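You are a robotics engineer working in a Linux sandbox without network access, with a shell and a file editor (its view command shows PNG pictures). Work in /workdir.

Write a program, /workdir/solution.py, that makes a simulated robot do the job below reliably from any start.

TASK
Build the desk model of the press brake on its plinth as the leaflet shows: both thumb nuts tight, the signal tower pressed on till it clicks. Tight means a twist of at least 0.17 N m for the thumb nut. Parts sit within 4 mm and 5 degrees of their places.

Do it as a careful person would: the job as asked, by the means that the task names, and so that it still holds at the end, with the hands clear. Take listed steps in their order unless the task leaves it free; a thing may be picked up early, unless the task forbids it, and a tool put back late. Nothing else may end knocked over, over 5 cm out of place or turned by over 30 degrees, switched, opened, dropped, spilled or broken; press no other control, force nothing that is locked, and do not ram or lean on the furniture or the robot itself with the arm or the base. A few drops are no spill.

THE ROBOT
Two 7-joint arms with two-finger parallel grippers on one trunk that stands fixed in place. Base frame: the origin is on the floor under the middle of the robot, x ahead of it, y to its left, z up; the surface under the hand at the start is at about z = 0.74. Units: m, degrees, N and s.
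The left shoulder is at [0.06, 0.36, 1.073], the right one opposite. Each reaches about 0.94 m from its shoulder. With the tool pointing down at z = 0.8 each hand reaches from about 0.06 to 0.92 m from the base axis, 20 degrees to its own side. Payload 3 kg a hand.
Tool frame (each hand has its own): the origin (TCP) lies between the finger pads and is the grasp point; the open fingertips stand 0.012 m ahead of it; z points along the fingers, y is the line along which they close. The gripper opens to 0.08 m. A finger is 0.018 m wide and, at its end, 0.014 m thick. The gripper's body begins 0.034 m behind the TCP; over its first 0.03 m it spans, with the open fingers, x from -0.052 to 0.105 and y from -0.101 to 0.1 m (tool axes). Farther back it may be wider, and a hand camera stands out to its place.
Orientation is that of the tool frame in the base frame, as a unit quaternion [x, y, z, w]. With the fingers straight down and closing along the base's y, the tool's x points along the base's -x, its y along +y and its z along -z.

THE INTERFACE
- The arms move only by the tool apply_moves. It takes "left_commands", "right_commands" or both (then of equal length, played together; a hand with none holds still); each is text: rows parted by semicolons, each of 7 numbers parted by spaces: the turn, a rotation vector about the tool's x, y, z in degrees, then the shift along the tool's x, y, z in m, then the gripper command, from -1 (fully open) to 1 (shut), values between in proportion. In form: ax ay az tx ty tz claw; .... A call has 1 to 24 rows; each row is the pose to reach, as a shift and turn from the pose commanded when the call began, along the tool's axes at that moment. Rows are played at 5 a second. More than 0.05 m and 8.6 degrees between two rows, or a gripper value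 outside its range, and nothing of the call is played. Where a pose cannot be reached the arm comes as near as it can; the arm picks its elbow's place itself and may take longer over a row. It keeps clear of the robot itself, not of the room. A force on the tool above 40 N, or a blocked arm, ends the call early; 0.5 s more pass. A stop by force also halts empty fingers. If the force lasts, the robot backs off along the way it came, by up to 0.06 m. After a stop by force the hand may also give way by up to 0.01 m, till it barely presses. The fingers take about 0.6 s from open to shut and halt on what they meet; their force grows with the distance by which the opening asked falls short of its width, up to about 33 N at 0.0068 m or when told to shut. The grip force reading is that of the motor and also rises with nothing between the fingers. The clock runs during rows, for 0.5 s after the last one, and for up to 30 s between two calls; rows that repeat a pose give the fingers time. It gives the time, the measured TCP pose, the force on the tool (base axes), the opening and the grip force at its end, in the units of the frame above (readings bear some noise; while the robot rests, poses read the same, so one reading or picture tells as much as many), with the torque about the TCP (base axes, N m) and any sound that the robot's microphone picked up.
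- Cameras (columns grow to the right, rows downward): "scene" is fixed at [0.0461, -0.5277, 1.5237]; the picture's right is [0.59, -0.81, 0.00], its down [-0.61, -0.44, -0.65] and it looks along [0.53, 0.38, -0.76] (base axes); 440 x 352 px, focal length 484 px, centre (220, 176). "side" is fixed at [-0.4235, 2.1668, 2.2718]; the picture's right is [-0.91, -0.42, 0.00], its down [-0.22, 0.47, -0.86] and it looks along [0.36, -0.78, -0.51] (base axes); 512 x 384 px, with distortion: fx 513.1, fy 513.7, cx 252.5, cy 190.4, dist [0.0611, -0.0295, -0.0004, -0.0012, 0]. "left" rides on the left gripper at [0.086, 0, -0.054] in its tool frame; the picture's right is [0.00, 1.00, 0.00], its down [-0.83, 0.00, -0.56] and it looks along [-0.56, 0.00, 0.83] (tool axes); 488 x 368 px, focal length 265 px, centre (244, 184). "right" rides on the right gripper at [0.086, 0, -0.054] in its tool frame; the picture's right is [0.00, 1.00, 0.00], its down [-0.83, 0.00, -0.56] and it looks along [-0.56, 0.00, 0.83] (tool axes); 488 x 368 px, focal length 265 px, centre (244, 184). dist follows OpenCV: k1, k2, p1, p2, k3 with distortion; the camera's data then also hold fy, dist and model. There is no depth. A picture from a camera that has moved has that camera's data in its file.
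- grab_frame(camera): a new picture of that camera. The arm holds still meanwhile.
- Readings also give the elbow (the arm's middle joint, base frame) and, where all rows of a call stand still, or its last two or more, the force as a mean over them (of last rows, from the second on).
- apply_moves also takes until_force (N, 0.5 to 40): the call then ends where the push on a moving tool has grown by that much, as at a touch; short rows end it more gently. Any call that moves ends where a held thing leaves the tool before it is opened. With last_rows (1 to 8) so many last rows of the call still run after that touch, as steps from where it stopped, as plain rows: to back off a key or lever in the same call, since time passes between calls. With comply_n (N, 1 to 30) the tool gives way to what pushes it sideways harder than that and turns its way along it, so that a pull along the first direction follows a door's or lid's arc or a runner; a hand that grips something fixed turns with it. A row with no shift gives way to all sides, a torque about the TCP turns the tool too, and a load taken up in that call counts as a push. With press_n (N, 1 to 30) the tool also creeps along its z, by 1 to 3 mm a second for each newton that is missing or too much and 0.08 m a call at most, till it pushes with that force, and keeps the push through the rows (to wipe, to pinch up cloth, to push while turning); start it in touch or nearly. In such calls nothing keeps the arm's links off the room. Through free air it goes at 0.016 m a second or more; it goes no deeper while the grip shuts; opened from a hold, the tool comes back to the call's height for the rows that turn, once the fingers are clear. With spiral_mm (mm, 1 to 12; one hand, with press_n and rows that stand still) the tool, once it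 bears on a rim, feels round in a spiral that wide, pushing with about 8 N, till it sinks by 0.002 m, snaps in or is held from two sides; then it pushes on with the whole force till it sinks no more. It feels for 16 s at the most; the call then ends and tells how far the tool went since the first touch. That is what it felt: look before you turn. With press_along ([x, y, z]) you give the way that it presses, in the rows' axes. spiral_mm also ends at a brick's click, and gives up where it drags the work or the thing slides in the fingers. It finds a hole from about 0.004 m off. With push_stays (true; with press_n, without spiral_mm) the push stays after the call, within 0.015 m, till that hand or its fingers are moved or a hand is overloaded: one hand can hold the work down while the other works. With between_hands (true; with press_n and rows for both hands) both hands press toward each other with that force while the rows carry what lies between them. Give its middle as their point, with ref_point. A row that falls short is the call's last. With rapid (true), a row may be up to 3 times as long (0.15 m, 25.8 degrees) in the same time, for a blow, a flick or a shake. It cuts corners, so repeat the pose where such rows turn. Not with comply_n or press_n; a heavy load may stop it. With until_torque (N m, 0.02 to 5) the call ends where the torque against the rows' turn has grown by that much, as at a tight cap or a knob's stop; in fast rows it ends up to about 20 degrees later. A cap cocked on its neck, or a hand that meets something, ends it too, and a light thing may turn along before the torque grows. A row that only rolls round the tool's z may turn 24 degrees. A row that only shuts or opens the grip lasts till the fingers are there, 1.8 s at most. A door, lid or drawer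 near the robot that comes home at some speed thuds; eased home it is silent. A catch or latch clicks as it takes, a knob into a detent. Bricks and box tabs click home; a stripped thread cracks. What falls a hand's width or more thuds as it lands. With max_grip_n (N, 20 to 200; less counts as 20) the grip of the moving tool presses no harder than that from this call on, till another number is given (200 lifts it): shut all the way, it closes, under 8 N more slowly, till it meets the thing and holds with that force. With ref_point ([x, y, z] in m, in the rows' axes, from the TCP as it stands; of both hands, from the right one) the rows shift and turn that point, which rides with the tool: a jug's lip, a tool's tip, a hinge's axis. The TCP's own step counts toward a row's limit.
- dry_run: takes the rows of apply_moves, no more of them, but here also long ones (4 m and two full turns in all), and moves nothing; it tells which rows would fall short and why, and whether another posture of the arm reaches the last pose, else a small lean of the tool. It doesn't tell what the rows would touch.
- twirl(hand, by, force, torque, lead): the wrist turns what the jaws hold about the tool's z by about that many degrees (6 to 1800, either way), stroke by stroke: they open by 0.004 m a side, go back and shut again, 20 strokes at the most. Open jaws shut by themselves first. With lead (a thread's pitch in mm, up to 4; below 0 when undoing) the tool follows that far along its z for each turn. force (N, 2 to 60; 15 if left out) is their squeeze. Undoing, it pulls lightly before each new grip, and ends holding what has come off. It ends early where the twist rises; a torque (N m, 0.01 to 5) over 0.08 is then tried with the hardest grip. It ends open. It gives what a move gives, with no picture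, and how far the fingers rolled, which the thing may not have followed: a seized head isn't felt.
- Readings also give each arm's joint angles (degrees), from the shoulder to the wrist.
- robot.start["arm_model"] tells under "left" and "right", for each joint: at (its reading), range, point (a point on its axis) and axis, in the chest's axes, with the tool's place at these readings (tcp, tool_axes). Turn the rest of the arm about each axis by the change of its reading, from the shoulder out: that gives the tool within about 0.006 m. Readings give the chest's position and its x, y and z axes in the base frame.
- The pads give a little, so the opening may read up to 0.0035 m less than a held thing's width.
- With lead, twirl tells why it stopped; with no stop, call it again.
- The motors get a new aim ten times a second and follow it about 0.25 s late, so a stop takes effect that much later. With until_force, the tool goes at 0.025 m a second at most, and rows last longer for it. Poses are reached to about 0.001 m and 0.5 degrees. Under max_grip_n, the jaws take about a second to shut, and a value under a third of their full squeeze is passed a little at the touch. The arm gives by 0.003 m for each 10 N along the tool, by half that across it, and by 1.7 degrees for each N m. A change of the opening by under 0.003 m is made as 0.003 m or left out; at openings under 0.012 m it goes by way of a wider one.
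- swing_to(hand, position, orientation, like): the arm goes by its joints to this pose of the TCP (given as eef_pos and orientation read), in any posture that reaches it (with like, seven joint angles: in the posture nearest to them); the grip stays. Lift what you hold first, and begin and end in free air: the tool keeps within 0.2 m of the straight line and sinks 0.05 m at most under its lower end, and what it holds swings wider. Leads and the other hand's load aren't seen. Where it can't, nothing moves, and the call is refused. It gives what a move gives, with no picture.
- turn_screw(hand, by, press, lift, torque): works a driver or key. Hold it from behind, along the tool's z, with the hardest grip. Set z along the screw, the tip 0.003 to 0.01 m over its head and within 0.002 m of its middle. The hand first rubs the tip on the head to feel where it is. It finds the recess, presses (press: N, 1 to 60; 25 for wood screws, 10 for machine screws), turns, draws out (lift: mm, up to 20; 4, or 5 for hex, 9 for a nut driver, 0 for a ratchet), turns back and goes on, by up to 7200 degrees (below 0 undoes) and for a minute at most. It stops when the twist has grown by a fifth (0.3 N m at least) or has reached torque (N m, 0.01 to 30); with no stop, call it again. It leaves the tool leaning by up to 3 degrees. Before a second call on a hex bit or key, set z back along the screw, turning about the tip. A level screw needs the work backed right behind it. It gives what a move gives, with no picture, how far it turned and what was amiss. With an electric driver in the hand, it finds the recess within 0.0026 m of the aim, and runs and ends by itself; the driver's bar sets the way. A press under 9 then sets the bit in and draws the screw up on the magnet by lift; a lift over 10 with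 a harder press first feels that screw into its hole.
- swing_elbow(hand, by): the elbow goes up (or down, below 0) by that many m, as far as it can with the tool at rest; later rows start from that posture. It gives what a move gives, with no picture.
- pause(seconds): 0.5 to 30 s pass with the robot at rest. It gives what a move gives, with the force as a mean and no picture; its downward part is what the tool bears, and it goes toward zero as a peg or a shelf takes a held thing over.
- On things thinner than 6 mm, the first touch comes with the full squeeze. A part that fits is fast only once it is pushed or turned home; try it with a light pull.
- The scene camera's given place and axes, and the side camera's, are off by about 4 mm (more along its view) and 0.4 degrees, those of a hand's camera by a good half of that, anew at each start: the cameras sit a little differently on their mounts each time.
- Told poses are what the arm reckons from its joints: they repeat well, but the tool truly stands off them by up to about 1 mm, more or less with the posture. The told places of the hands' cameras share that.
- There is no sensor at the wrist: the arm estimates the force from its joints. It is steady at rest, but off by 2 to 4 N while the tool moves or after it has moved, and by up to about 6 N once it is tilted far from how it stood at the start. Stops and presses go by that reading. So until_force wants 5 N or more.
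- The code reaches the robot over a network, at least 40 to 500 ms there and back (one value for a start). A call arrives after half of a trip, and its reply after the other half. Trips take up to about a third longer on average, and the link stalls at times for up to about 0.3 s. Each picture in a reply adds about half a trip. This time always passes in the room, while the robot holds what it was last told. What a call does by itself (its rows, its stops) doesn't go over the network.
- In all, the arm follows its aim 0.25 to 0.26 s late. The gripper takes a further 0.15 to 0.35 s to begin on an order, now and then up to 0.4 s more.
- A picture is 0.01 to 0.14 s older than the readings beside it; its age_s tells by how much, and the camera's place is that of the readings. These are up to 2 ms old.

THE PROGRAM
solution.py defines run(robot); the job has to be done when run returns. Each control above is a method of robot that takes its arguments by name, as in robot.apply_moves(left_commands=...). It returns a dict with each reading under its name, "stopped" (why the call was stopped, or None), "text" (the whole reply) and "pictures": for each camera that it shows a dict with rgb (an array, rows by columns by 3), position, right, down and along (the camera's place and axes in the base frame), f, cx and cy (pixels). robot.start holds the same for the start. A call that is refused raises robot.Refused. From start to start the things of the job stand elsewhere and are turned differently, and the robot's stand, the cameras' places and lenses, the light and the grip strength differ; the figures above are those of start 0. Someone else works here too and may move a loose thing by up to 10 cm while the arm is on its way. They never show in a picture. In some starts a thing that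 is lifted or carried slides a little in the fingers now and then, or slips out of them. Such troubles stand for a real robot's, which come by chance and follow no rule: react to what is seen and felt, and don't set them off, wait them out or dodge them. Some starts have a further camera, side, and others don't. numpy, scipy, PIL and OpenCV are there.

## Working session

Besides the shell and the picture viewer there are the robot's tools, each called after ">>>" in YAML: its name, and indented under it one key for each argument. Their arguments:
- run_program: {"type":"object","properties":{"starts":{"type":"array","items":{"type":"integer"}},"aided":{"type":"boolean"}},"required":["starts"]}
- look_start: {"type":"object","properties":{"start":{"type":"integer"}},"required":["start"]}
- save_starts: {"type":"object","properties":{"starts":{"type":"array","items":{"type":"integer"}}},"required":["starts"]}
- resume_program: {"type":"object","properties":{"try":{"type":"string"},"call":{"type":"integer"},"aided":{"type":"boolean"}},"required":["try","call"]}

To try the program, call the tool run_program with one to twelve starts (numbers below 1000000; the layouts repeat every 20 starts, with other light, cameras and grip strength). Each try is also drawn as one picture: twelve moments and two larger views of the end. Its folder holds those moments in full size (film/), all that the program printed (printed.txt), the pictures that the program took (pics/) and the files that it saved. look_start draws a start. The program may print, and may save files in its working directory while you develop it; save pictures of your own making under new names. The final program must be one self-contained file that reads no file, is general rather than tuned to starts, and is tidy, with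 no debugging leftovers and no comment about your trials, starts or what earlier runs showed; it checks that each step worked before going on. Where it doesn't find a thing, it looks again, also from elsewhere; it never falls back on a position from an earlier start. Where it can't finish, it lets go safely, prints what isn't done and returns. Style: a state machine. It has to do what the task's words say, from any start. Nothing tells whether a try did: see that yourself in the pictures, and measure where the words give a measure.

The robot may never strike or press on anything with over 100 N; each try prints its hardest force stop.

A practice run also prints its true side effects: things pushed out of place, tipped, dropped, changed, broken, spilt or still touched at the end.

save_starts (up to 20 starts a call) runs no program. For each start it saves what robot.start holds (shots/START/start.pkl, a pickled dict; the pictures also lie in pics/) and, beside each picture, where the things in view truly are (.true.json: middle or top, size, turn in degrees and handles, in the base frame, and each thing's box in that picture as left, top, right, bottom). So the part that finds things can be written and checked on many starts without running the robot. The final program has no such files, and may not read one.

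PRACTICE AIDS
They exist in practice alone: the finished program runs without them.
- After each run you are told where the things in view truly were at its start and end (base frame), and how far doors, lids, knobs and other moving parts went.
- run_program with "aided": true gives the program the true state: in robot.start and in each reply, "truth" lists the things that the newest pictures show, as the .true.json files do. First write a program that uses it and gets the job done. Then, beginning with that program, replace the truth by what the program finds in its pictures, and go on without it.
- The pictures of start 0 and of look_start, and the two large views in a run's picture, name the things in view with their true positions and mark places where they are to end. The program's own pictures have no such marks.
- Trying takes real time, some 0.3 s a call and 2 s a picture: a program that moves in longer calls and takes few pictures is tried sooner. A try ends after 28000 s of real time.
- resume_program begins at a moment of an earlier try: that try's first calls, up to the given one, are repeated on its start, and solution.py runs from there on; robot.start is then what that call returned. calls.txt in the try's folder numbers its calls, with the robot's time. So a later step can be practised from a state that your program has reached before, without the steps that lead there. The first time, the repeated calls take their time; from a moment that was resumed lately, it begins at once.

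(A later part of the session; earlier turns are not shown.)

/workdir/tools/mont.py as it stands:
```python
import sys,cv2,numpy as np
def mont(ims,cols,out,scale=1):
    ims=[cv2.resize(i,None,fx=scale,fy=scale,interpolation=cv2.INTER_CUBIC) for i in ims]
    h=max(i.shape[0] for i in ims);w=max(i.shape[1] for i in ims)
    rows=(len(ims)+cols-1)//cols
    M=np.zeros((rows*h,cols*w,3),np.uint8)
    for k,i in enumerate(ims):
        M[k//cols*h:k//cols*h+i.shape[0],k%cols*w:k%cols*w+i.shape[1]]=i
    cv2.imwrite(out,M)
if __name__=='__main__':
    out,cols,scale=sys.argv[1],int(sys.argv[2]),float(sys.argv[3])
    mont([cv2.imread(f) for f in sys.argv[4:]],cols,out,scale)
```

```bash
cd /workdir; mkdir -p dev; cat > dev/base0.py <<'E'
import numpy as np, pickle
from scipy.spatial.transform import Rotation as Rot
CAMP=np.array([0.086,0,-0.054]); 
CAMR=np.array([[0,1,0],[-0.8276,0,-0.5613],[-0.5613,0,0.8276]]).T
def down(yaw):
    return Rot.from_euler('z',yaw,degrees=True).as_matrix()@np.diag([-1.,1,-1])
class Arm:
    def __init__(s,robot,name):
        s.r=robot;s.n=name;s.last=robot.start;s.sync();s.claw=-1
    def sync(s):
        s.p=np.array(s.last[s.n+'_eef_pos']);s.R=Rot.from_quat(s.last[s.n+'_orientation']).as_matrix()
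    def meas(s): return np.array(s.last[s.n+'_eef_pos']),Rot.from_quat(s.last[s.n+'_orientation']).as_matrix()
    def go(s,p=None,R=None,claw=None,step=0.04,ang=8,hold=0,**kw):
        p=s.p if p is None else np.array(p,float);R=s.R if R is None else R
        if claw is not None:s.claw=claw
        rv=Rot.from_matrix(s.R.T@R).as_rotvec()
        n=int(max(1,np.ceil(np.linalg.norm(p-s.p)/step),np.ceil(np.degrees(np.linalg.norm(rv))/ang)))
        poses=[(s.p+(p-s.p)*k/n,s.R@Rot.from_rotvec(rv*k/n).as_matrix()) for k in range(1,n+1)]+[(p,R)]*hold
        for i in range(0,len(poses),24):
            ch=poses[i:i+24]
            rows=';'.join(' '.join('%.5f'%v for v in [*Rot.from_matrix(s.R.T@Q).as_rotvec(degrees=True),*(s.R.T@(q-s.p)),s.claw]) for q,Q in ch)
            s.last=s.r.apply_moves(**{s.n+'_commands':rows},**kw)
            s.p,s.R=ch[-1]
            if s.last['stopped']:
                print('stopped',s.last['stopped']);s.sync();break
        return s.last
    def shot(s):
        r=s.r.grab_frame(camera=s.n);p=dict(r['pictures'][s.n]);p['truth']=r.get('truth');p['tcp'],p['R']=s.meas();p['hand']=s.n;return p
def cam_pose(target,R,dist,v=0.0):
    d=R@CAMR@np.array([0,v,1.0])
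    return np.array(target)-d*dist-R@CAMP
E
cat dev/base0.py > solution.py; cat >> solution.py <<'E'
def run(robot):
    L=Arm(robot,'left');Rr=Arm(robot,'right')
    print(robot.start.get('truth'))
    r=Rr.go([0.4,-0.45,1.1]);print(r['text'],r.keys(),r['pictures'].keys())
    up=np.array([0.5,0,0.866]);o=np.array([0.827,0.237,0.745])
    R=Rot.from_euler('y',-26,degrees=True).as_matrix()@down(0)
    out=[]
    L.go([0.65,0.05,1.08],R)
    L.go(cam_pose(o+up*0.15+[0,-0.21,0],R,0.3,-0.15),R,hold=1);out.append(L.shot())
    for row,h in enumerate([0.22,0.135,0.05]):
        for col in (range(4) if row%2==0 else range(3,-1,-1)):
            for k in range(3):
                t=o+up*(h+0.003*k)+[0,-(0.058+0.101*col)+0.004*(k-1),0]
                r=L.go(cam_pose(t,R,0.122 if row<2 else 0.125,-0.2),R,hold=1)
                out.append(L.shot())
            print(row,col,r['left_eef_pos'],L.p,r['left_force'])
    pickle.dump(out,open('leaf.pkl','wb'))
E
```

```text
(no output)
```

>>> run_program:
  starts: [0]
  aided: true

```text
start 0: the program ran to its end; ended at 49 s after 76 calls; force stops 0; side effects: none; picture: runs/002_start0/film.png
truly, at the start (base frame, m): model plinth middle [0.579, -0.025, 0.749], turned -84.0 degrees; model bed middle [0.63, 0.24, 0.772], turned -112.0 degrees; model die middle [0.756, -0.07, 0.748], turned 115.0 degrees; model back gauge middle [0.577, 0.261, 0.774], turned -112.0 degrees; side frame middle [0.627, -0.225, 0.815], turned -87.0 degrees; side frame middle [0.629, -0.275, 0.815], turned -87.0 degrees; tie bar middle [0.677, 0.221, 0.762], turned -112.0 degrees; model ram middle [0.722, 0.203, 0.775], turned -112.0 degrees; drive housing middle [0.441, -0.096, 0.76], turned -165.0 degrees; drive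 housing middle [0.463, 0.026, 0.76], turned -114.0 degrees; top cover middle [0.48, -0.341, 0.754], turned 159.0 degrees; fence post middle [0.611, -0.364, 0.796], turned -87.0 degrees; fence post middle [0.675, -0.361, 0.796], turned -87.0 degrees; fence panel middle [0.641, -0.321, 0.781], turned -87.0 degrees; thumb nut middle [0.475, -0.26, 0.747], turned -46.0 degrees; thumb nut middle [0.748, -0.377, 0.747], turned 77.0 degrees
truly, at the end (base frame, m): model plinth middle [0.579, -0.025, 0.749], turned -84.0 degrees; model bed middle [0.63, 0.24, 0.772], turned -112.0 degrees; model die middle [0.756, -0.07, 0.748], turned 115.0 degrees; model back gauge middle [0.577, 0.261, 0.774], turned -112.0 degrees; side frame middle [0.627, -0.225, 0.815], turned -87.0 degrees; side frame middle [0.629, -0.275, 0.815], turned -87.0 degrees; tie bar middle [0.677, 0.221, 0.762], turned -112.0 degrees; model ram middle [0.722, 0.203, 0.775], turned -112.0 degrees; drive housing middle [0.441, -0.096, 0.76], turned -165.0 degrees; drive housing middle [0.463, 0.026, 0.76], turned -114.0 degrees; top cover middle [0.48, -0.341, 0.754], turned 159.0 degrees; fence post middle [0.611, -0.364, 0.796], turned -87.0 degrees; fence post middle [0.675, -0.361, 0.796], turned -87.0 degrees; fence panel middle [0.641, -0.321, 0.781], turned -87.0 degrees; thumb nut middle [0.475, -0.26, 0.747], turned -46.0 degrees; thumb nut middle [0.748, -0.377, 0.747], turned 77.0 degrees
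: [0.743, 0.819]}, {'name': 'thumb nut', 'centre': [0.475, -0.26, 0.747], 'size': [0.024, 0.024, 0.014], 'yaw': -46.0, 'tilt': 0, 'foot_top_z': [0.74, 0.754]}, {'name': 'thumb nut', 'centre': [0.748, -0.377, 0.747], 'size': [0.024, 0.024, 0.014], 'yaw': 77.0, 'tilt': 0, 'foot_top_z': [0.74, 0.754]}]
clock: 1.6
left_eef_pos: [0.6363, 0.2199, 1.0071]
left_orientation: [0.0, 1.0, 0.0, 0.0]
left_force: [-2.1, 0.3, -0.8]
left_moment: [0.08, -0.09, -0.02]
left_opening: 0.08
left_grip_force: 0.0
left_joint angles: [8.8, 11.4, 5.1, 113.6, -1.2, 55.0, 14.5]
left_elbow: [0.2, 0.3311, 1.3671]
right_eef_pos: [0.3997, -0.45, 1.0997]
right_orientation: [-0.002, 1.0, 0.001, 0.002]
right_force: [2.2, 0.6, -0.5]
right_moment: [-0.09, 0.25, 0.11]
right_opening: 0.08
right_grip_force: 0.1
right_joint angles: [-4.5, -37.4, -9.1, 149.0, -5.8, 68.0, -9.8]
right_elbow: [-0.068, -0.363, 1.374]
right joints allow a turn about the tool's z of: [190.0, -250.0]
chest position: [0.0, -0.0001, 1.0729]
chest axes: [[1.0, -0.0001, -0.0001], [0.0001, 1.0, -0.0001], [0.0001, 0.0001, 1.0]] dict_keys(['stopped', 'text', 'clock', 'left_eef_pos', 'left_orientation', 'left_force', 'left_moment', 'left_opening', 'left_grip_force', 'left_joint angles', 'left_elbow', 'right_eef_pos', 'right_orientation', 'right_force', 'right_moment', 'right_opening', 'right_grip_force', 'right_joint angles', 'right_elbow', "right joints allow a turn about the tool's z of", 'chest position', 'chest axes', 'truth', 'pictures']) dict_keys([])
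0 0 [0.9186, 0.1621, 1.0182] [0.947305   0.183      1.01177257] [-2.0, -0.9, -2.1]
0 1 [0.9203, 0.1703, 1.023] [0.947305   0.082      1.01177257] [-0.6, 0.4, -1.0]
0 2 [0.9215, 0.1787, 1.0282] [ 0.947305   -0.019       1.01177257] [-0.9, -0.7, -1.3]
0 3 [0.9225, 0.187, 1.0327] [ 0.947305   -0.12        1.01177257] [-0.9, 0.3, -1.2]
1 3 [0.8819, 0.1868, 0.9592] [ 0.904805   -0.12        0.93816257] [-0.7, -0.8, -0.8]
1 2 [0.8814, 0.2876, 0.9593] [ 0.904805   -0.019       0.93816257] [-1.9, -0.8, -1.5]
1 1 [0.8817, 0.3885, 0.9591] [0.904805   0.082      0.93816257] [-0.6, 0.0, -1.6]
1 0 [0.882, 0.4897, 0.9595] [0.904805   0.183      0.93816257] [-3.0, -0.5, -2.0]
2 0 [0.837, 0.4895, 0.8876] [0.8600018 0.183     0.8665663] [-2.4, -1.3, -1.5]
2 1 [0.8369, 0.3882, 0.888] [0.8600018 0.082     0.8665663] [-2.1, -0.4, -1.9]
2 2 [0.837, 0.2873, 0.888] [ 0.8600018 -0.019      0.8665663] [-2.2, -0.8, -2.1]
2 3 [0.8372, 0.1864, 0.8877] [ 0.8600018 -0.12       0.8665663] [-2.4, -1.1, -1.9]
```

```bash
cd /workdir; ls runs runs/002_start0 runs/002_start0/pics | head -40; head -20 runs/002_start0/calls.txt | cut -c1-400; python3 - <<'E'
import pickle,cv2,sys
sys.path.insert(0,'tools');from mont import mont
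o=pickle.load(open('runs/002_start0/leaf.pkl','rb'))
mont([o[i]['rgb'][::-1,::-1,::-1] for i in [0,1,13,36]],2,'view/a.png',2)
E
```

```text
runs:
002_start0

runs/002_start0:
calls.txt
film
film.png
leaf.pkl
pics
printed.txt
solution.py

runs/002_start0/pics:
000_left.json
000_left.png
000_right.json
000_right.png
000_scene.json
000_scene.png
000_side.json
000_side.png
004_left.json
004_left.png
007_left.json
007_left.png
009_left.json
009_left.png
011_left.json
011_left.png
013_left.json
013_left.png
015_left.json
015_left.png
018_left.json
018_left.png
020_left.json
020_left.png
022_left.json
022_left.png
024_left.json
1 1.6 s apply_moves
2 3.2 s apply_moves
3 4.7 s apply_moves
4 4.8 s grab_frame
5 6.9 s apply_moves
6 7.2 s grab_frame
7 8.2 s apply_moves
8 8.2 s grab_frame
9 9.4 s apply_moves
10 9.4 s grab_frame
11 10.2 s apply_moves
12 10.3 s grab_frame
13 11.5 s apply_moves
14 11.5 s grab_frame
15 12.7 s apply_moves
16 12.8 s grab_frame
17 13.6 s apply_moves
18 13.7 s grab_frame
19 14.8 s apply_moves
20 14.9 s grab_frame
```

View /workdir/view/a.png

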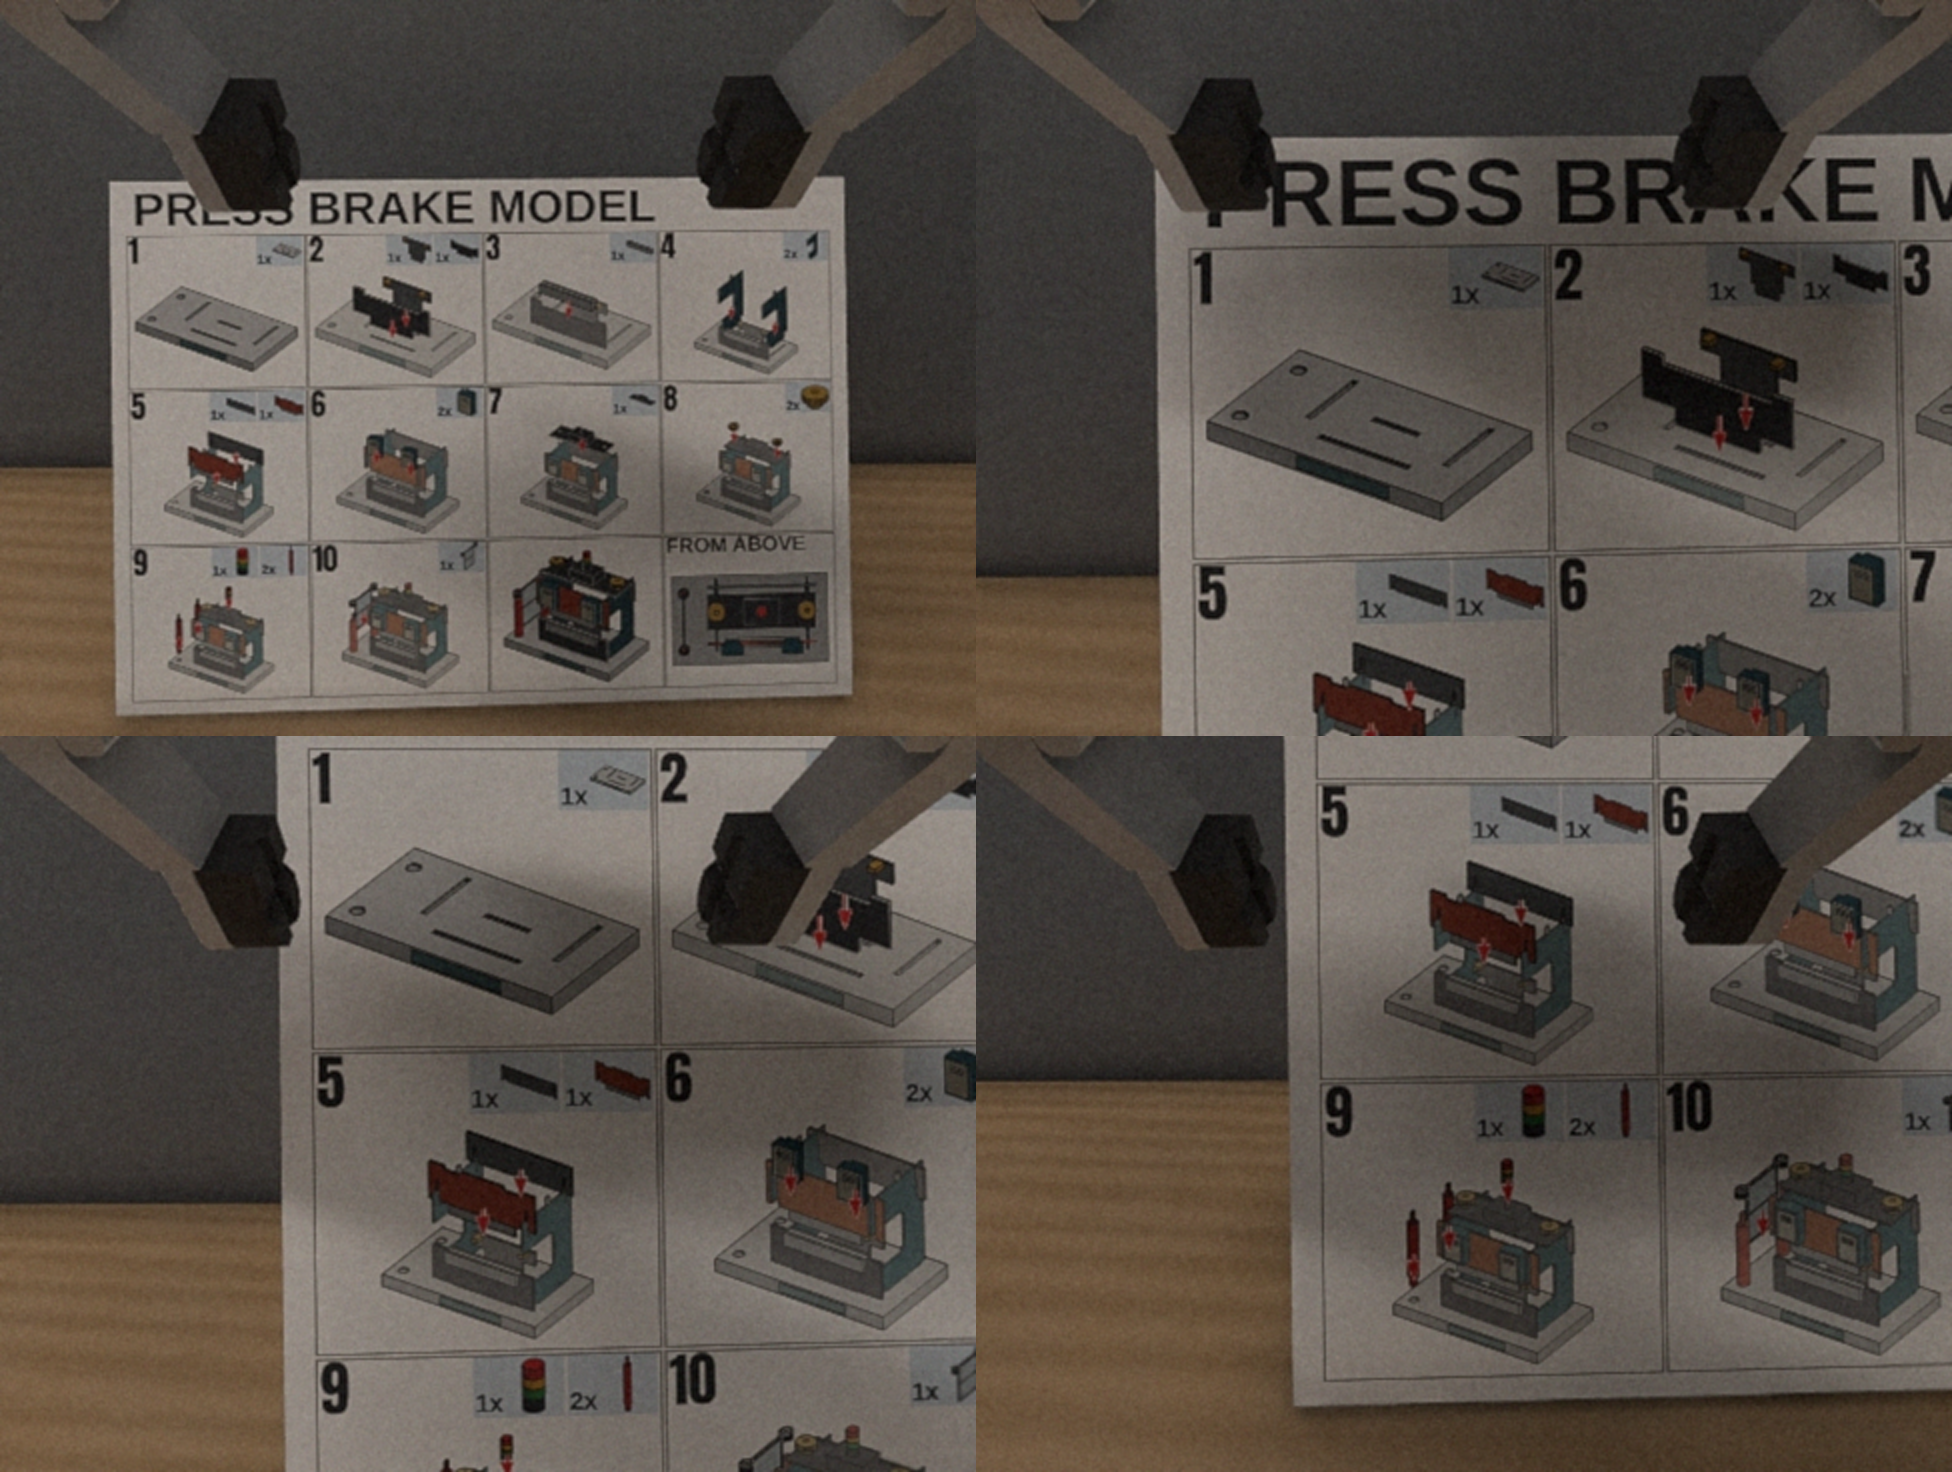

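```bash
cd /workdir; python3 tools/mont.py view/a.png 5 0.8 shots/{0..19}/pics/000_right.png; python3 - <<'E'
import pickle,cv2,numpy as np
for s in range(20):
    st=pickle.load(open(f'shots/{s}/start.pkl','rb'))
    o=[]
    for c in ['left','right']:
        p=st['pictures'][c];g=p['rgb'].astype(float).mean(2)
        n=np.median(np.abs(g-cv2.blur(g,(3,3))))*1.48
        gr=np.hypot(*np.gradient(g));g2=np.hypot(*np.gradient(cv2.GaussianBlur(g,(0,0),1.5)))
        m=g2>np.percentile(g2,98)
        o.append(f"{c} f={p['f']} {p['rgb'].shape} {'dist' in p} mean {p['rgb'].reshape(-1,3).mean(0).round()} noise {n:.1f} sharp {np.mean(gr[m])/np.mean(g2[m]):.2f}")
    print(s,*o,st['arm_model']['left']['point'][0],st['chest position'])
E
```

```text
0 left f=264.9 (368, 488, 3) False mean [104.  90.  76.] noise 2.2 sharp 1.87 right f=264.9 (368, 488, 3) False mean [76. 65. 55.] noise 0.9 sharp 1.63 [0.06, 0.36, 0.0] [-0.0001, -0.0002, 1.0729]
1 left f=264.9 (368, 488, 3) False mean [93. 80. 65.] noise 0.8 sharp 1.68 right f=264.9 (368, 488, 3) False mean [98. 86. 75.] noise 1.0 sharp 1.98 [0.06, 0.36, 0.0] [-0.0, 0.0, 1.0731]
2 left f=264.9 (368, 488, 3) False mean [92. 82. 73.] noise 1.9 sharp 2.14 right f=264.9 (368, 488, 3) False mean [95. 87. 77.] noise 1.4 sharp 1.83 [0.06, 0.36, 0.0] [0.0001, 0.0001, 1.0729]
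3 left f=264.9 (368, 488, 3) False mean [98. 85. 73.] noise 1.0 sharp 1.75 right f=264.9 (368, 488, 3) False mean [90. 74. 63.] noise 0.8 sharp 1.68 [0.06, 0.36, 0.0] [0.0001, 0.0002, 1.073]
4 left f=264.9 (368, 488, 3) False mean [99. 83. 68.] noise 0.8 sharp 2.06 right f=264.9 (368, 488, 3) False mean [95. 85. 73.] noise 1.7 sharp 1.67 [0.06, 0.36, 0.0] [-0.0, 0.0001, 1.073]
5 left f=264.9 (368, 488, 3) False mean [100.  90.  74.] noise 2.1 sharp 1.88 right f=264.9 (368, 488, 3) False mean [82. 70. 56.] noise 1.2 sharp 2.35 [0.06, 0.36, 0.0] [-0.0001, -0.0001, 1.073]
6 left f=264.9 (368, 488, 3) False mean [103.  86.  68.] noise 1.5 sharp 2.12 right f=264.9 (368, 488, 3) False mean [101.  82.  64.] noise 1.9 sharp 2.10 [0.06, 0.36, 0.0] [-0.0001, 0.0002, 1.073]
7 left f=264.9 (368, 488, 3) False mean [100.  84.  65.] noise 0.9 sharp 1.92 right f=264.9 (368, 488, 3) False mean [91. 79. 66.] noise 2.1 sharp 1.69 [0.06, 0.36, 0.0] [0.0, -0.0001, 1.0729]
8 left f=264.9 (368, 488, 3) False mean [105.  90.  76.] noise 2.0 sharp 1.73 right f=264.9 (368, 488, 3) False mean [99. 84. 69.] noise 0.9 sharp 2.17 [0.06, 0.36, 0.0] [0.0001, -0.0, 1.073]
9 left f=264.9 (368, 488, 3) False mean [119.  98.  75.] noise 1.0 sharp 1.88 right f=264.9 (368, 488, 3) False mean [83. 69. 52.] noise 0.7 sharp 1.56 [0.06, 0.36, 0.0] [-0.0001, 0.0001, 1.0729]
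10 left f=264.9 (368, 488, 3) False mean [116.  95.  75.] noise 1.5 sharp 2.19 right f=264.9 (368, 488, 3) False mean [80. 68. 53.] noise 1.6 sharp 1.61 [0.06, 0.36, 0.0] [-0.0001, -0.0, 1.0729]
11 left f=264.9 (368, 488, 3) False mean [155. 134. 111.] noise 1.2 sharp 1.96 right f=264.9 (368, 488, 3) False mean [101.  83.  69.] noise 0.7 sharp 1.88 [0.06, 0.36, 0.0] [-0.0001, 0.0001, 1.073]
12 left f=264.9 (368, 488, 3) False mean [104.  84.  70.] noise 0.8 sharp 1.68 right f=264.9 (368, 488, 3) False mean [90. 81. 70.] noise 0.8 sharp 1.56 [0.06, 0.36, 0.0] [-0.0001, 0.0001, 1.0732]
13 left f=264.9 (368, 488, 3) False mean [96. 87. 76.] noise 0.8 sharp 1.77 right f=264.9 (368, 488, 3) False mean [78. 67. 55.] noise 1.0 sharp 2.38 [0.06, 0.36, 0.0] [-0.0, 0.0001, 1.073]
14 left f=264.9 (368, 488, 3) False mean [101.  89.  75.] noise 1.9 sharp 1.73 right f=264.9 (368, 488, 3) False mean [104.  89.  75.] noise 1.6 sharp 1.90 [0.06, 0.36, 0.0] [0.0, 0.0001, 1.073]
15 left f=264.9 (368, 488, 3) False mean [103.  83.  67.] noise 0.8 sharp 1.86 right f=264.9 (368, 488, 3) False mean [97. 81. 66.] noise 1.3 sharp 2.13 [0.06, 0.36, 0.0] [0.0002, 0.0002, 1.0731]
16 left f=264.9 (368, 488, 3) False mean [91. 80. 67.] noise 0.8 sharp 1.90 right f=264.9 (368, 488, 3) False mean [81. 71. 58.] noise 0.8 sharp 1.81 [0.06, 0.36, 0.0] [0.0001, 0.0, 1.0729]
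17 left f=264.9 (368, 488, 3) False mean [130. 106.  80.] noise 1.4 sharp 2.30 right f=264.9 (368, 488, 3) False mean [104.  81.  59.] noise 0.7 sharp 1.54 [0.06, 0.36, 0.0] [-0.0001, 0.0001, 1.0731]
18 left f=264.9 (368, 488, 3) False mean [154. 128. 104.] noise 1.5 sharp 1.86 right f=264.9 (368, 488, 3) False mean [80. 70. 58.] noise 2.1 sharp 2.24 [0.06, 0.36, 0.0] [-0.0001, 0.0001, 1.0731]
19 left f=264.9 (368, 488, 3) False mean [128. 111.  90.] noise 1.1 sharp 1.63 right f=264.9 (368, 488, 3) False mean [96. 85. 69.] noise 0.8 sharp 1.84 [0.06, 0.36, 0.0] [-0.0001, 0.0, 1.0732]
```

View /workdir/view/a.png

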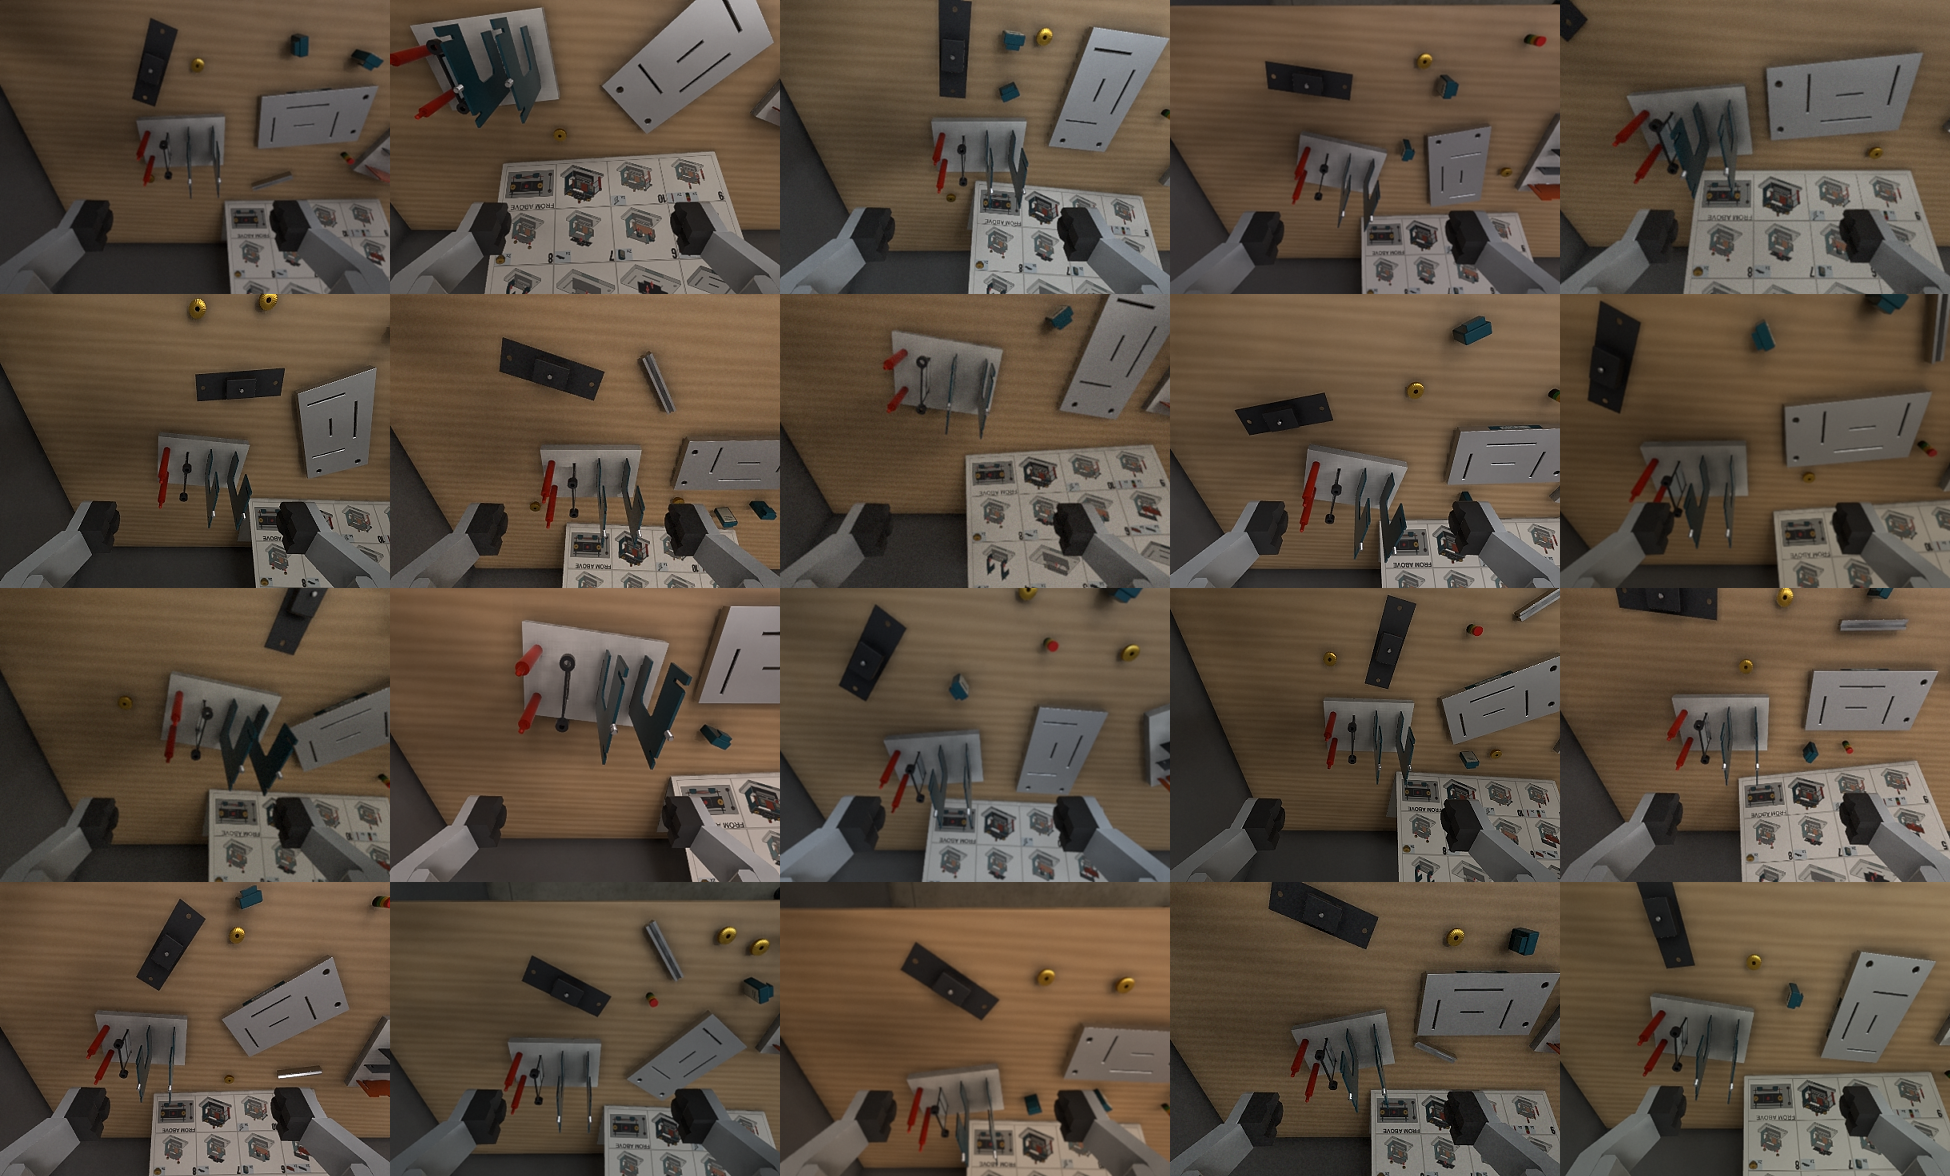

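```bash
cd /workdir; cat > dev/base0.py <<'E'
import numpy as np, pickle
from scipy.spatial.transform import Rotation as Rot
CAMP=np.array([0.086,0,-0.054]); 
CAMR=np.array([[0,1,0],[-0.8276,0,-0.5613],[-0.5613,0,0.8276]]).T
def rz(a): return Rot.from_euler('z',a,degrees=True).as_matrix()
def ry(a): return Rot.from_euler('y',a,degrees=True).as_matrix()
def rx(a): return Rot.from_euler('x',a,degrees=True).as_matrix()
def down(yaw,pitch=0):
    return rz(yaw)@ry(-pitch)@np.diag([-1.,1,-1])
class Arm:
    def __init__(s,robot,name):
        s.r=robot;s.n=name;s.last=robot.start;s.claw=-1
    def meas(s): return np.array(s.last[s.n+'_eef_pos']),Rot.from_quat(s.last[s.n+'_orientation']).as_matrix()
    def go(s,p=None,R=None,claw=None,step=0.04,ang=8,hold=0,**kw):
        p0,R0=s.meas()
        p=p0 if p is None else np.array(p,float);R=R0 if R is None else R
        if claw is not None:s.claw=claw
        rv=Rot.from_matrix(R0.T@R).as_rotvec()
        n=int(max(1,np.ceil(np.linalg.norm(p-p0)/step),np.ceil(np.degrees(np.linalg.norm(rv))/ang)))
        poses=[(p0+(p-p0)*k/n,R0@Rot.from_rotvec(rv*k/n).as_matrix()) for k in range(1,n+1)]+[(p,R)]*hold
        for i in range(0,len(poses),24):
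            ch=poses[i:i+24]
            rows=';'.join(' '.join('%.5f'%v for v in [*Rot.from_matrix(R0.T@Q).as_rotvec(degrees=True),*(R0.T@(q-p0)),s.claw]) for q,Q in ch)
            s.last=s.r.apply_moves(**{s.n+'_commands':rows},**kw)
            p0,R0=ch[-1]
            if s.last['stopped']:
                print('stopped',s.last['stopped']);break
            if np.linalg.norm(s.meas()[0]-p0)>0.004:
                print('short',p0,s.meas()[0],[l for l in s.last['text'].split('\n') if not l.startswith(('left_','right_','chest','clock'))]);break
        return s.last
    def shot(s,tag=''):
        r=s.r.grab_frame(camera=s.n);p=dict(r['pictures'][s.n]);p['truth']=r.get('truth');p['tcp'],p['R']=s.meas();p['hand']=s.n;p['tag']=tag
        p['reading']={k:v for k,v in r.items() if k not in('pictures','truth')}
        return p
def cam_pose(target,R,dist,v=0.0):
    d=R@CAMR@np.array([0,v,1.0])
    return np.array(target)-d*dist-R@CAMP
E
cat > tools/geo.py <<'E'
import numpy as np,pickle,cv2,json
def ray(p,u,v):
    d=p['along']+p['right']*(u-p['cx'])/p['f']+p['down']*(v-p['cy'])/p['f'];return p['position'],d/np.linalg.norm(d)
def onz(p,u,v,z):
    o,d=ray(p,u,v);return o+d*(z-o[2])/d[2]
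def tri(rs):
    A=sum(np.eye(3)-np.outer(d,d) for o,d in rs);b=sum((np.eye(3)-np.outer(d,d))@o for o,d in rs);return np.linalg.solve(A,b)
def proj(p,X):
    d=np.asarray(X)-p['position'];z=d@p['along']
    return np.stack([p['cx']+p['f']*(d@p['right'])/z,p['cy']+p['f']*(d@p['down'])/z],-1)
def rect(p,o,ex,ey,xr,yr,res,off=-0.5):
    xs=np.arange(xr[0],xr[1],res);ys=np.arange(yr[1],yr[0],-res)
    X=np.asarray(o)+xs[None,:,None]*np.asarray(ex)+ys[:,None,None]*np.asarray(ey)
    uv=(proj(p,X)+off).astype(np.float32)
    return cv2.remap(p['rgb'],uv[...,0],uv[...,1],cv2.INTER_CUBIC)
def truth(s):
    T={}
    for c in ['scene','left','right','side']:
        for t in json.load(open(f'/workdir/shots/{s}/pics/000_{c}.true.json'))['things']:
            T[(t['name'],tuple(t['centre']))]=t
    return list(T.values())
E
python3 tools/mont.py view/a.png 2 2 shots/11/pics/000_{left,right}.png; python3 -c "
import sys;sys.path.insert(0,'tools');from geo import *
for t in truth(11):print(t['name'],t['centre'],t['yaw'])
s=pickle.load(open('shots/11/start.pkl','rb'));print(onz(s['pictures']['right'],(672-390)/.8,(779-588)/.8,.745))"
```

```text
model plinth [0.597, 0.01, 0.749] -90.0
model bed [0.599, 0.301, 0.772] -116.0
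model die [0.493, 0.063, 0.748] 91.0
model back gauge [0.548, 0.326, 0.774] -116.0
side frame [0.626, -0.186, 0.815] -97.0
side frame [0.619, -0.236, 0.815] -97.0
tie bar [0.644, 0.28, 0.762] -116.0
model ram [0.688, 0.258, 0.775] -116.0
drive housing [0.414, -0.101, 0.76] -154.0
drive housing [0.711, -0.052, 0.76] 66.0
top cover [0.442, -0.326, 0.754] -128.0
fence post [0.585, -0.32, 0.796] -97.0
fence post [0.649, -0.329, 0.796] -97.0
fence panel [0.622, -0.283, 0.781] -97.0
thumb nut [0.422, 0.019, 0.747] 77.0
thumb nut [0.387, -0.22, 0.747] 117.0
[ 0.82584725 -0.09204757  0.745     ]
```

View /workdir/view/a.png

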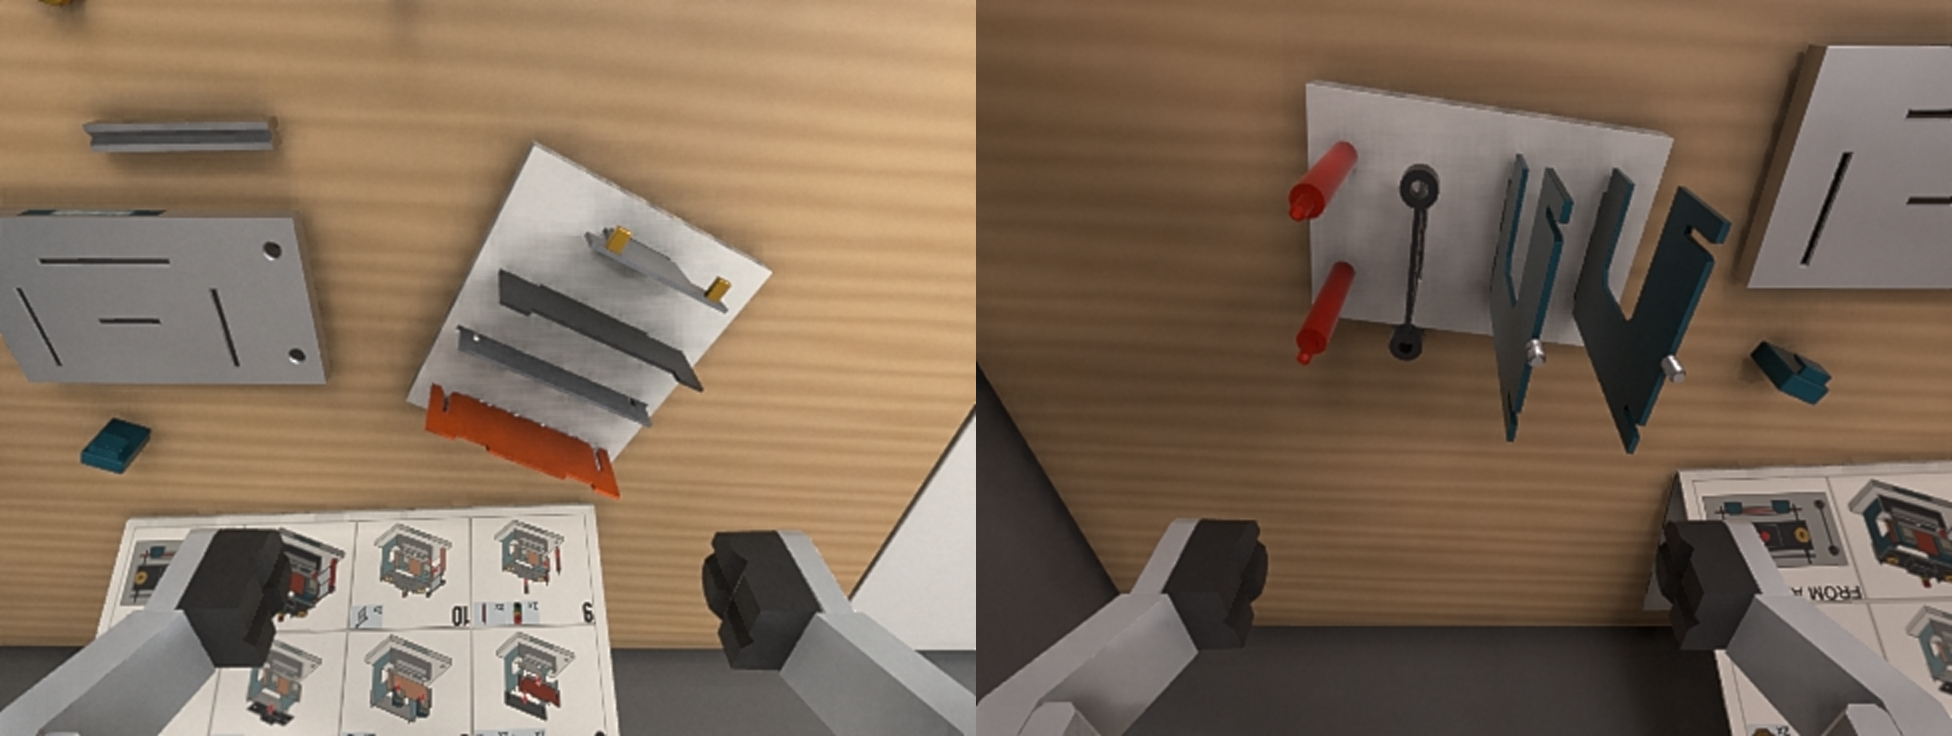

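```bash
cd /workdir; cat dev/base0.py > solution.py; cat >> solution.py <<'E'
def run(robot):
    L=Arm(robot,'left');Rr=Arm(robot,'right')
    out=[]
    up=np.array([0.5,0,0.866]);o=np.array([0.816,0.328,0.745]);ex=np.array([0.024,-1,0])
    R=down(0,32)
    for A,B,cols,sg in((L,Rr,[0,1,2],1),(Rr,L,[3],-1)):
        B.last=A.last if sg==1 else B.last
        B.go([0.5,-0.45*sg,1.1],down(0))
        A.go([0.6,0.1*sg,1.08],down(0))
        for yaw in (0,-60,-120,60,120):
            Q=down(yaw,-20)
            A.go(cam_pose([0.597,0.01,0.758],Q,0.235,-0.15),Q,hold=2);out.append(A.shot('plinth'))
        Q=down(0,-20)
        A.go([0.6,0.03,1.0],Q)
        if sg==1:
          for t in ([0.565,0.1],[0.6,0.05],[0.57,0.02]):
            A.go(cam_pose([*t,0.758],Q,0.13,-0.15),Q,hold=2);out.append(A.shot('plinthc'))
        A.go([0.7,0.1*sg,1.05],R)
        for row,h in enumerate([0.22,0.135,0.05]):
            for col in (cols if row%2==0 else cols[::-1]):
                for k in range(3):
                    t=o+up*(h+0.003*k)+ex*((0.058+0.101*col)+0.004*(k-1))
                    Q=down(0,[45,38,32][row])
                    r=A.go(cam_pose(t,Q,[0.15,0.135,0.125][row],[0.05,-0.05,-0.15][row]),Q,hold=1)
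                    out.append(A.shot('leaf%d'%(row*4+col+1)))
        A.go([0.7,0.1*sg,1.05],R)
    pickle.dump(out,open('leaf.pkl','wb'))
E
```

```text
(no output)
```

>>> run_program:
  starts: [11]
  aided: true

```text
start 11: the program ran to its end; ended at 135 s after 110 calls; force stops 0; side effects: none; picture: runs/003_start11/film.png
truly, at the start (base frame, m): model plinth middle [0.597, 0.01, 0.749], turned -90.0 degrees; model bed middle [0.599, 0.301, 0.772], turned -116.0 degrees; model die middle [0.493, 0.063, 0.748], turned 91.0 degrees; model back gauge middle [0.548, 0.326, 0.774], turned -116.0 degrees; side frame middle [0.626, -0.186, 0.815], turned -97.0 degrees; side frame middle [0.619, -0.236, 0.815], turned -97.0 degrees; tie bar middle [0.644, 0.28, 0.762], turned -116.0 degrees; model ram middle [0.688, 0.258, 0.775], turned -116.0 degrees; drive housing middle [0.414, -0.101, 0.76], turned -154.0 degrees; drive housing middle [0.711, -0.052, 0.76], turned 66.0 degrees; top cover middle [0.442, -0.326, 0.754], turned -128.0 degrees; fence post middle [0.585, -0.32, 0.796], turned -97.0 degrees; fence post middle [0.649, -0.329, 0.796], turned -97.0 degrees; fence panel middle [0.622, -0.283, 0.781], turned -97.0 degrees; thumb nut middle [0.422, 0.019, 0.747], turned 77.0 degrees; thumb nut middle [0.387, -0.22, 0.747], turned 117.0 degrees
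truly, at the end (base frame, m): model plinth middle [0.597, 0.01, 0.749], turned -90.0 degrees; model bed middle [0.599, 0.301, 0.772], turned -116.0 degrees; model die middle [0.493, 0.063, 0.748], turned 91.0 degrees; model back gauge middle [0.548, 0.326, 0.774], turned -116.0 degrees; side frame middle [0.626, -0.186, 0.815], turned -97.0 degrees; side frame middle [0.619, -0.236, 0.815], turned -97.0 degrees; tie bar middle [0.644, 0.28, 0.762], turned -116.0 degrees; model ram middle [0.688, 0.258, 0.775], turned -116.0 degrees; drive housing middle [0.414, -0.101, 0.76], turned -154.0 degrees; drive housing middle [0.711, -0.052, 0.76], turned 66.0 degrees; top cover middle [0.442, -0.326, 0.754], turned -128.0 degrees; fence post middle [0.585, -0.32, 0.796], turned -97.0 degrees; fence post middle [0.649, -0.329, 0.796], turned -97.0 degrees; fence panel middle [0.622, -0.283, 0.781], turned -97.0 degrees; thumb nut middle [0.422, 0.019, 0.747], turned 77.0 degrees; thumb nut middle [0.387, -0.22, 0.747], turned 117.0 degrees
```

```bash
cd /workdir; cat > tools/leaf.py <<'E'
import sys;sys.path.insert(0,'tools');from geo import *;from mont import mont
O=pickle.load(open('runs/003_start11/leaf.pkl','rb'))
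up=np.array([0.5,0,0.866]);o=np.array([0.816,0.328,0.745]);ex=np.array([0.024,-1,0])
ims=[]
for c in range(12):
    P=[p for p in O if p['tag']=='leaf%d'%(c+1)]
    t=o+up*[0.22,0.135,0.05][c//4]+ex*(0.058+0.101*(c%4))
    R=[rect(p,t,ex,up,(-.052,.052),(-.042,.046),0.00016).astype(np.float32) for p in P]
    acc=R[1].copy()
    for r in (R[0],R[2]):
        W=np.eye(2,3,dtype=np.float32);_,W=cv2.findTransformECC(R[1].mean(2),r.mean(2),W,cv2.MOTION_AFFINE)
        acc+=cv2.warpAffine(r,W,r.shape[1::-1],flags=cv2.INTER_CUBIC|cv2.WARP_INVERSE_MAP)
    acc/=3;acc=acc+1.2*(acc-cv2.GaussianBlur(acc,(0,0),3))
    acc=255*np.clip(acc/np.percentile(acc,90),0,1)**0.7
    ims.append(acc.astype(np.uint8)[...,::-1])
mont(ims[:6],3,'view/leaf1.png');mont(ims[6:],3,'view/leaf2.png')
E
python3 tools/leaf.py
```

```text
(no output)
```

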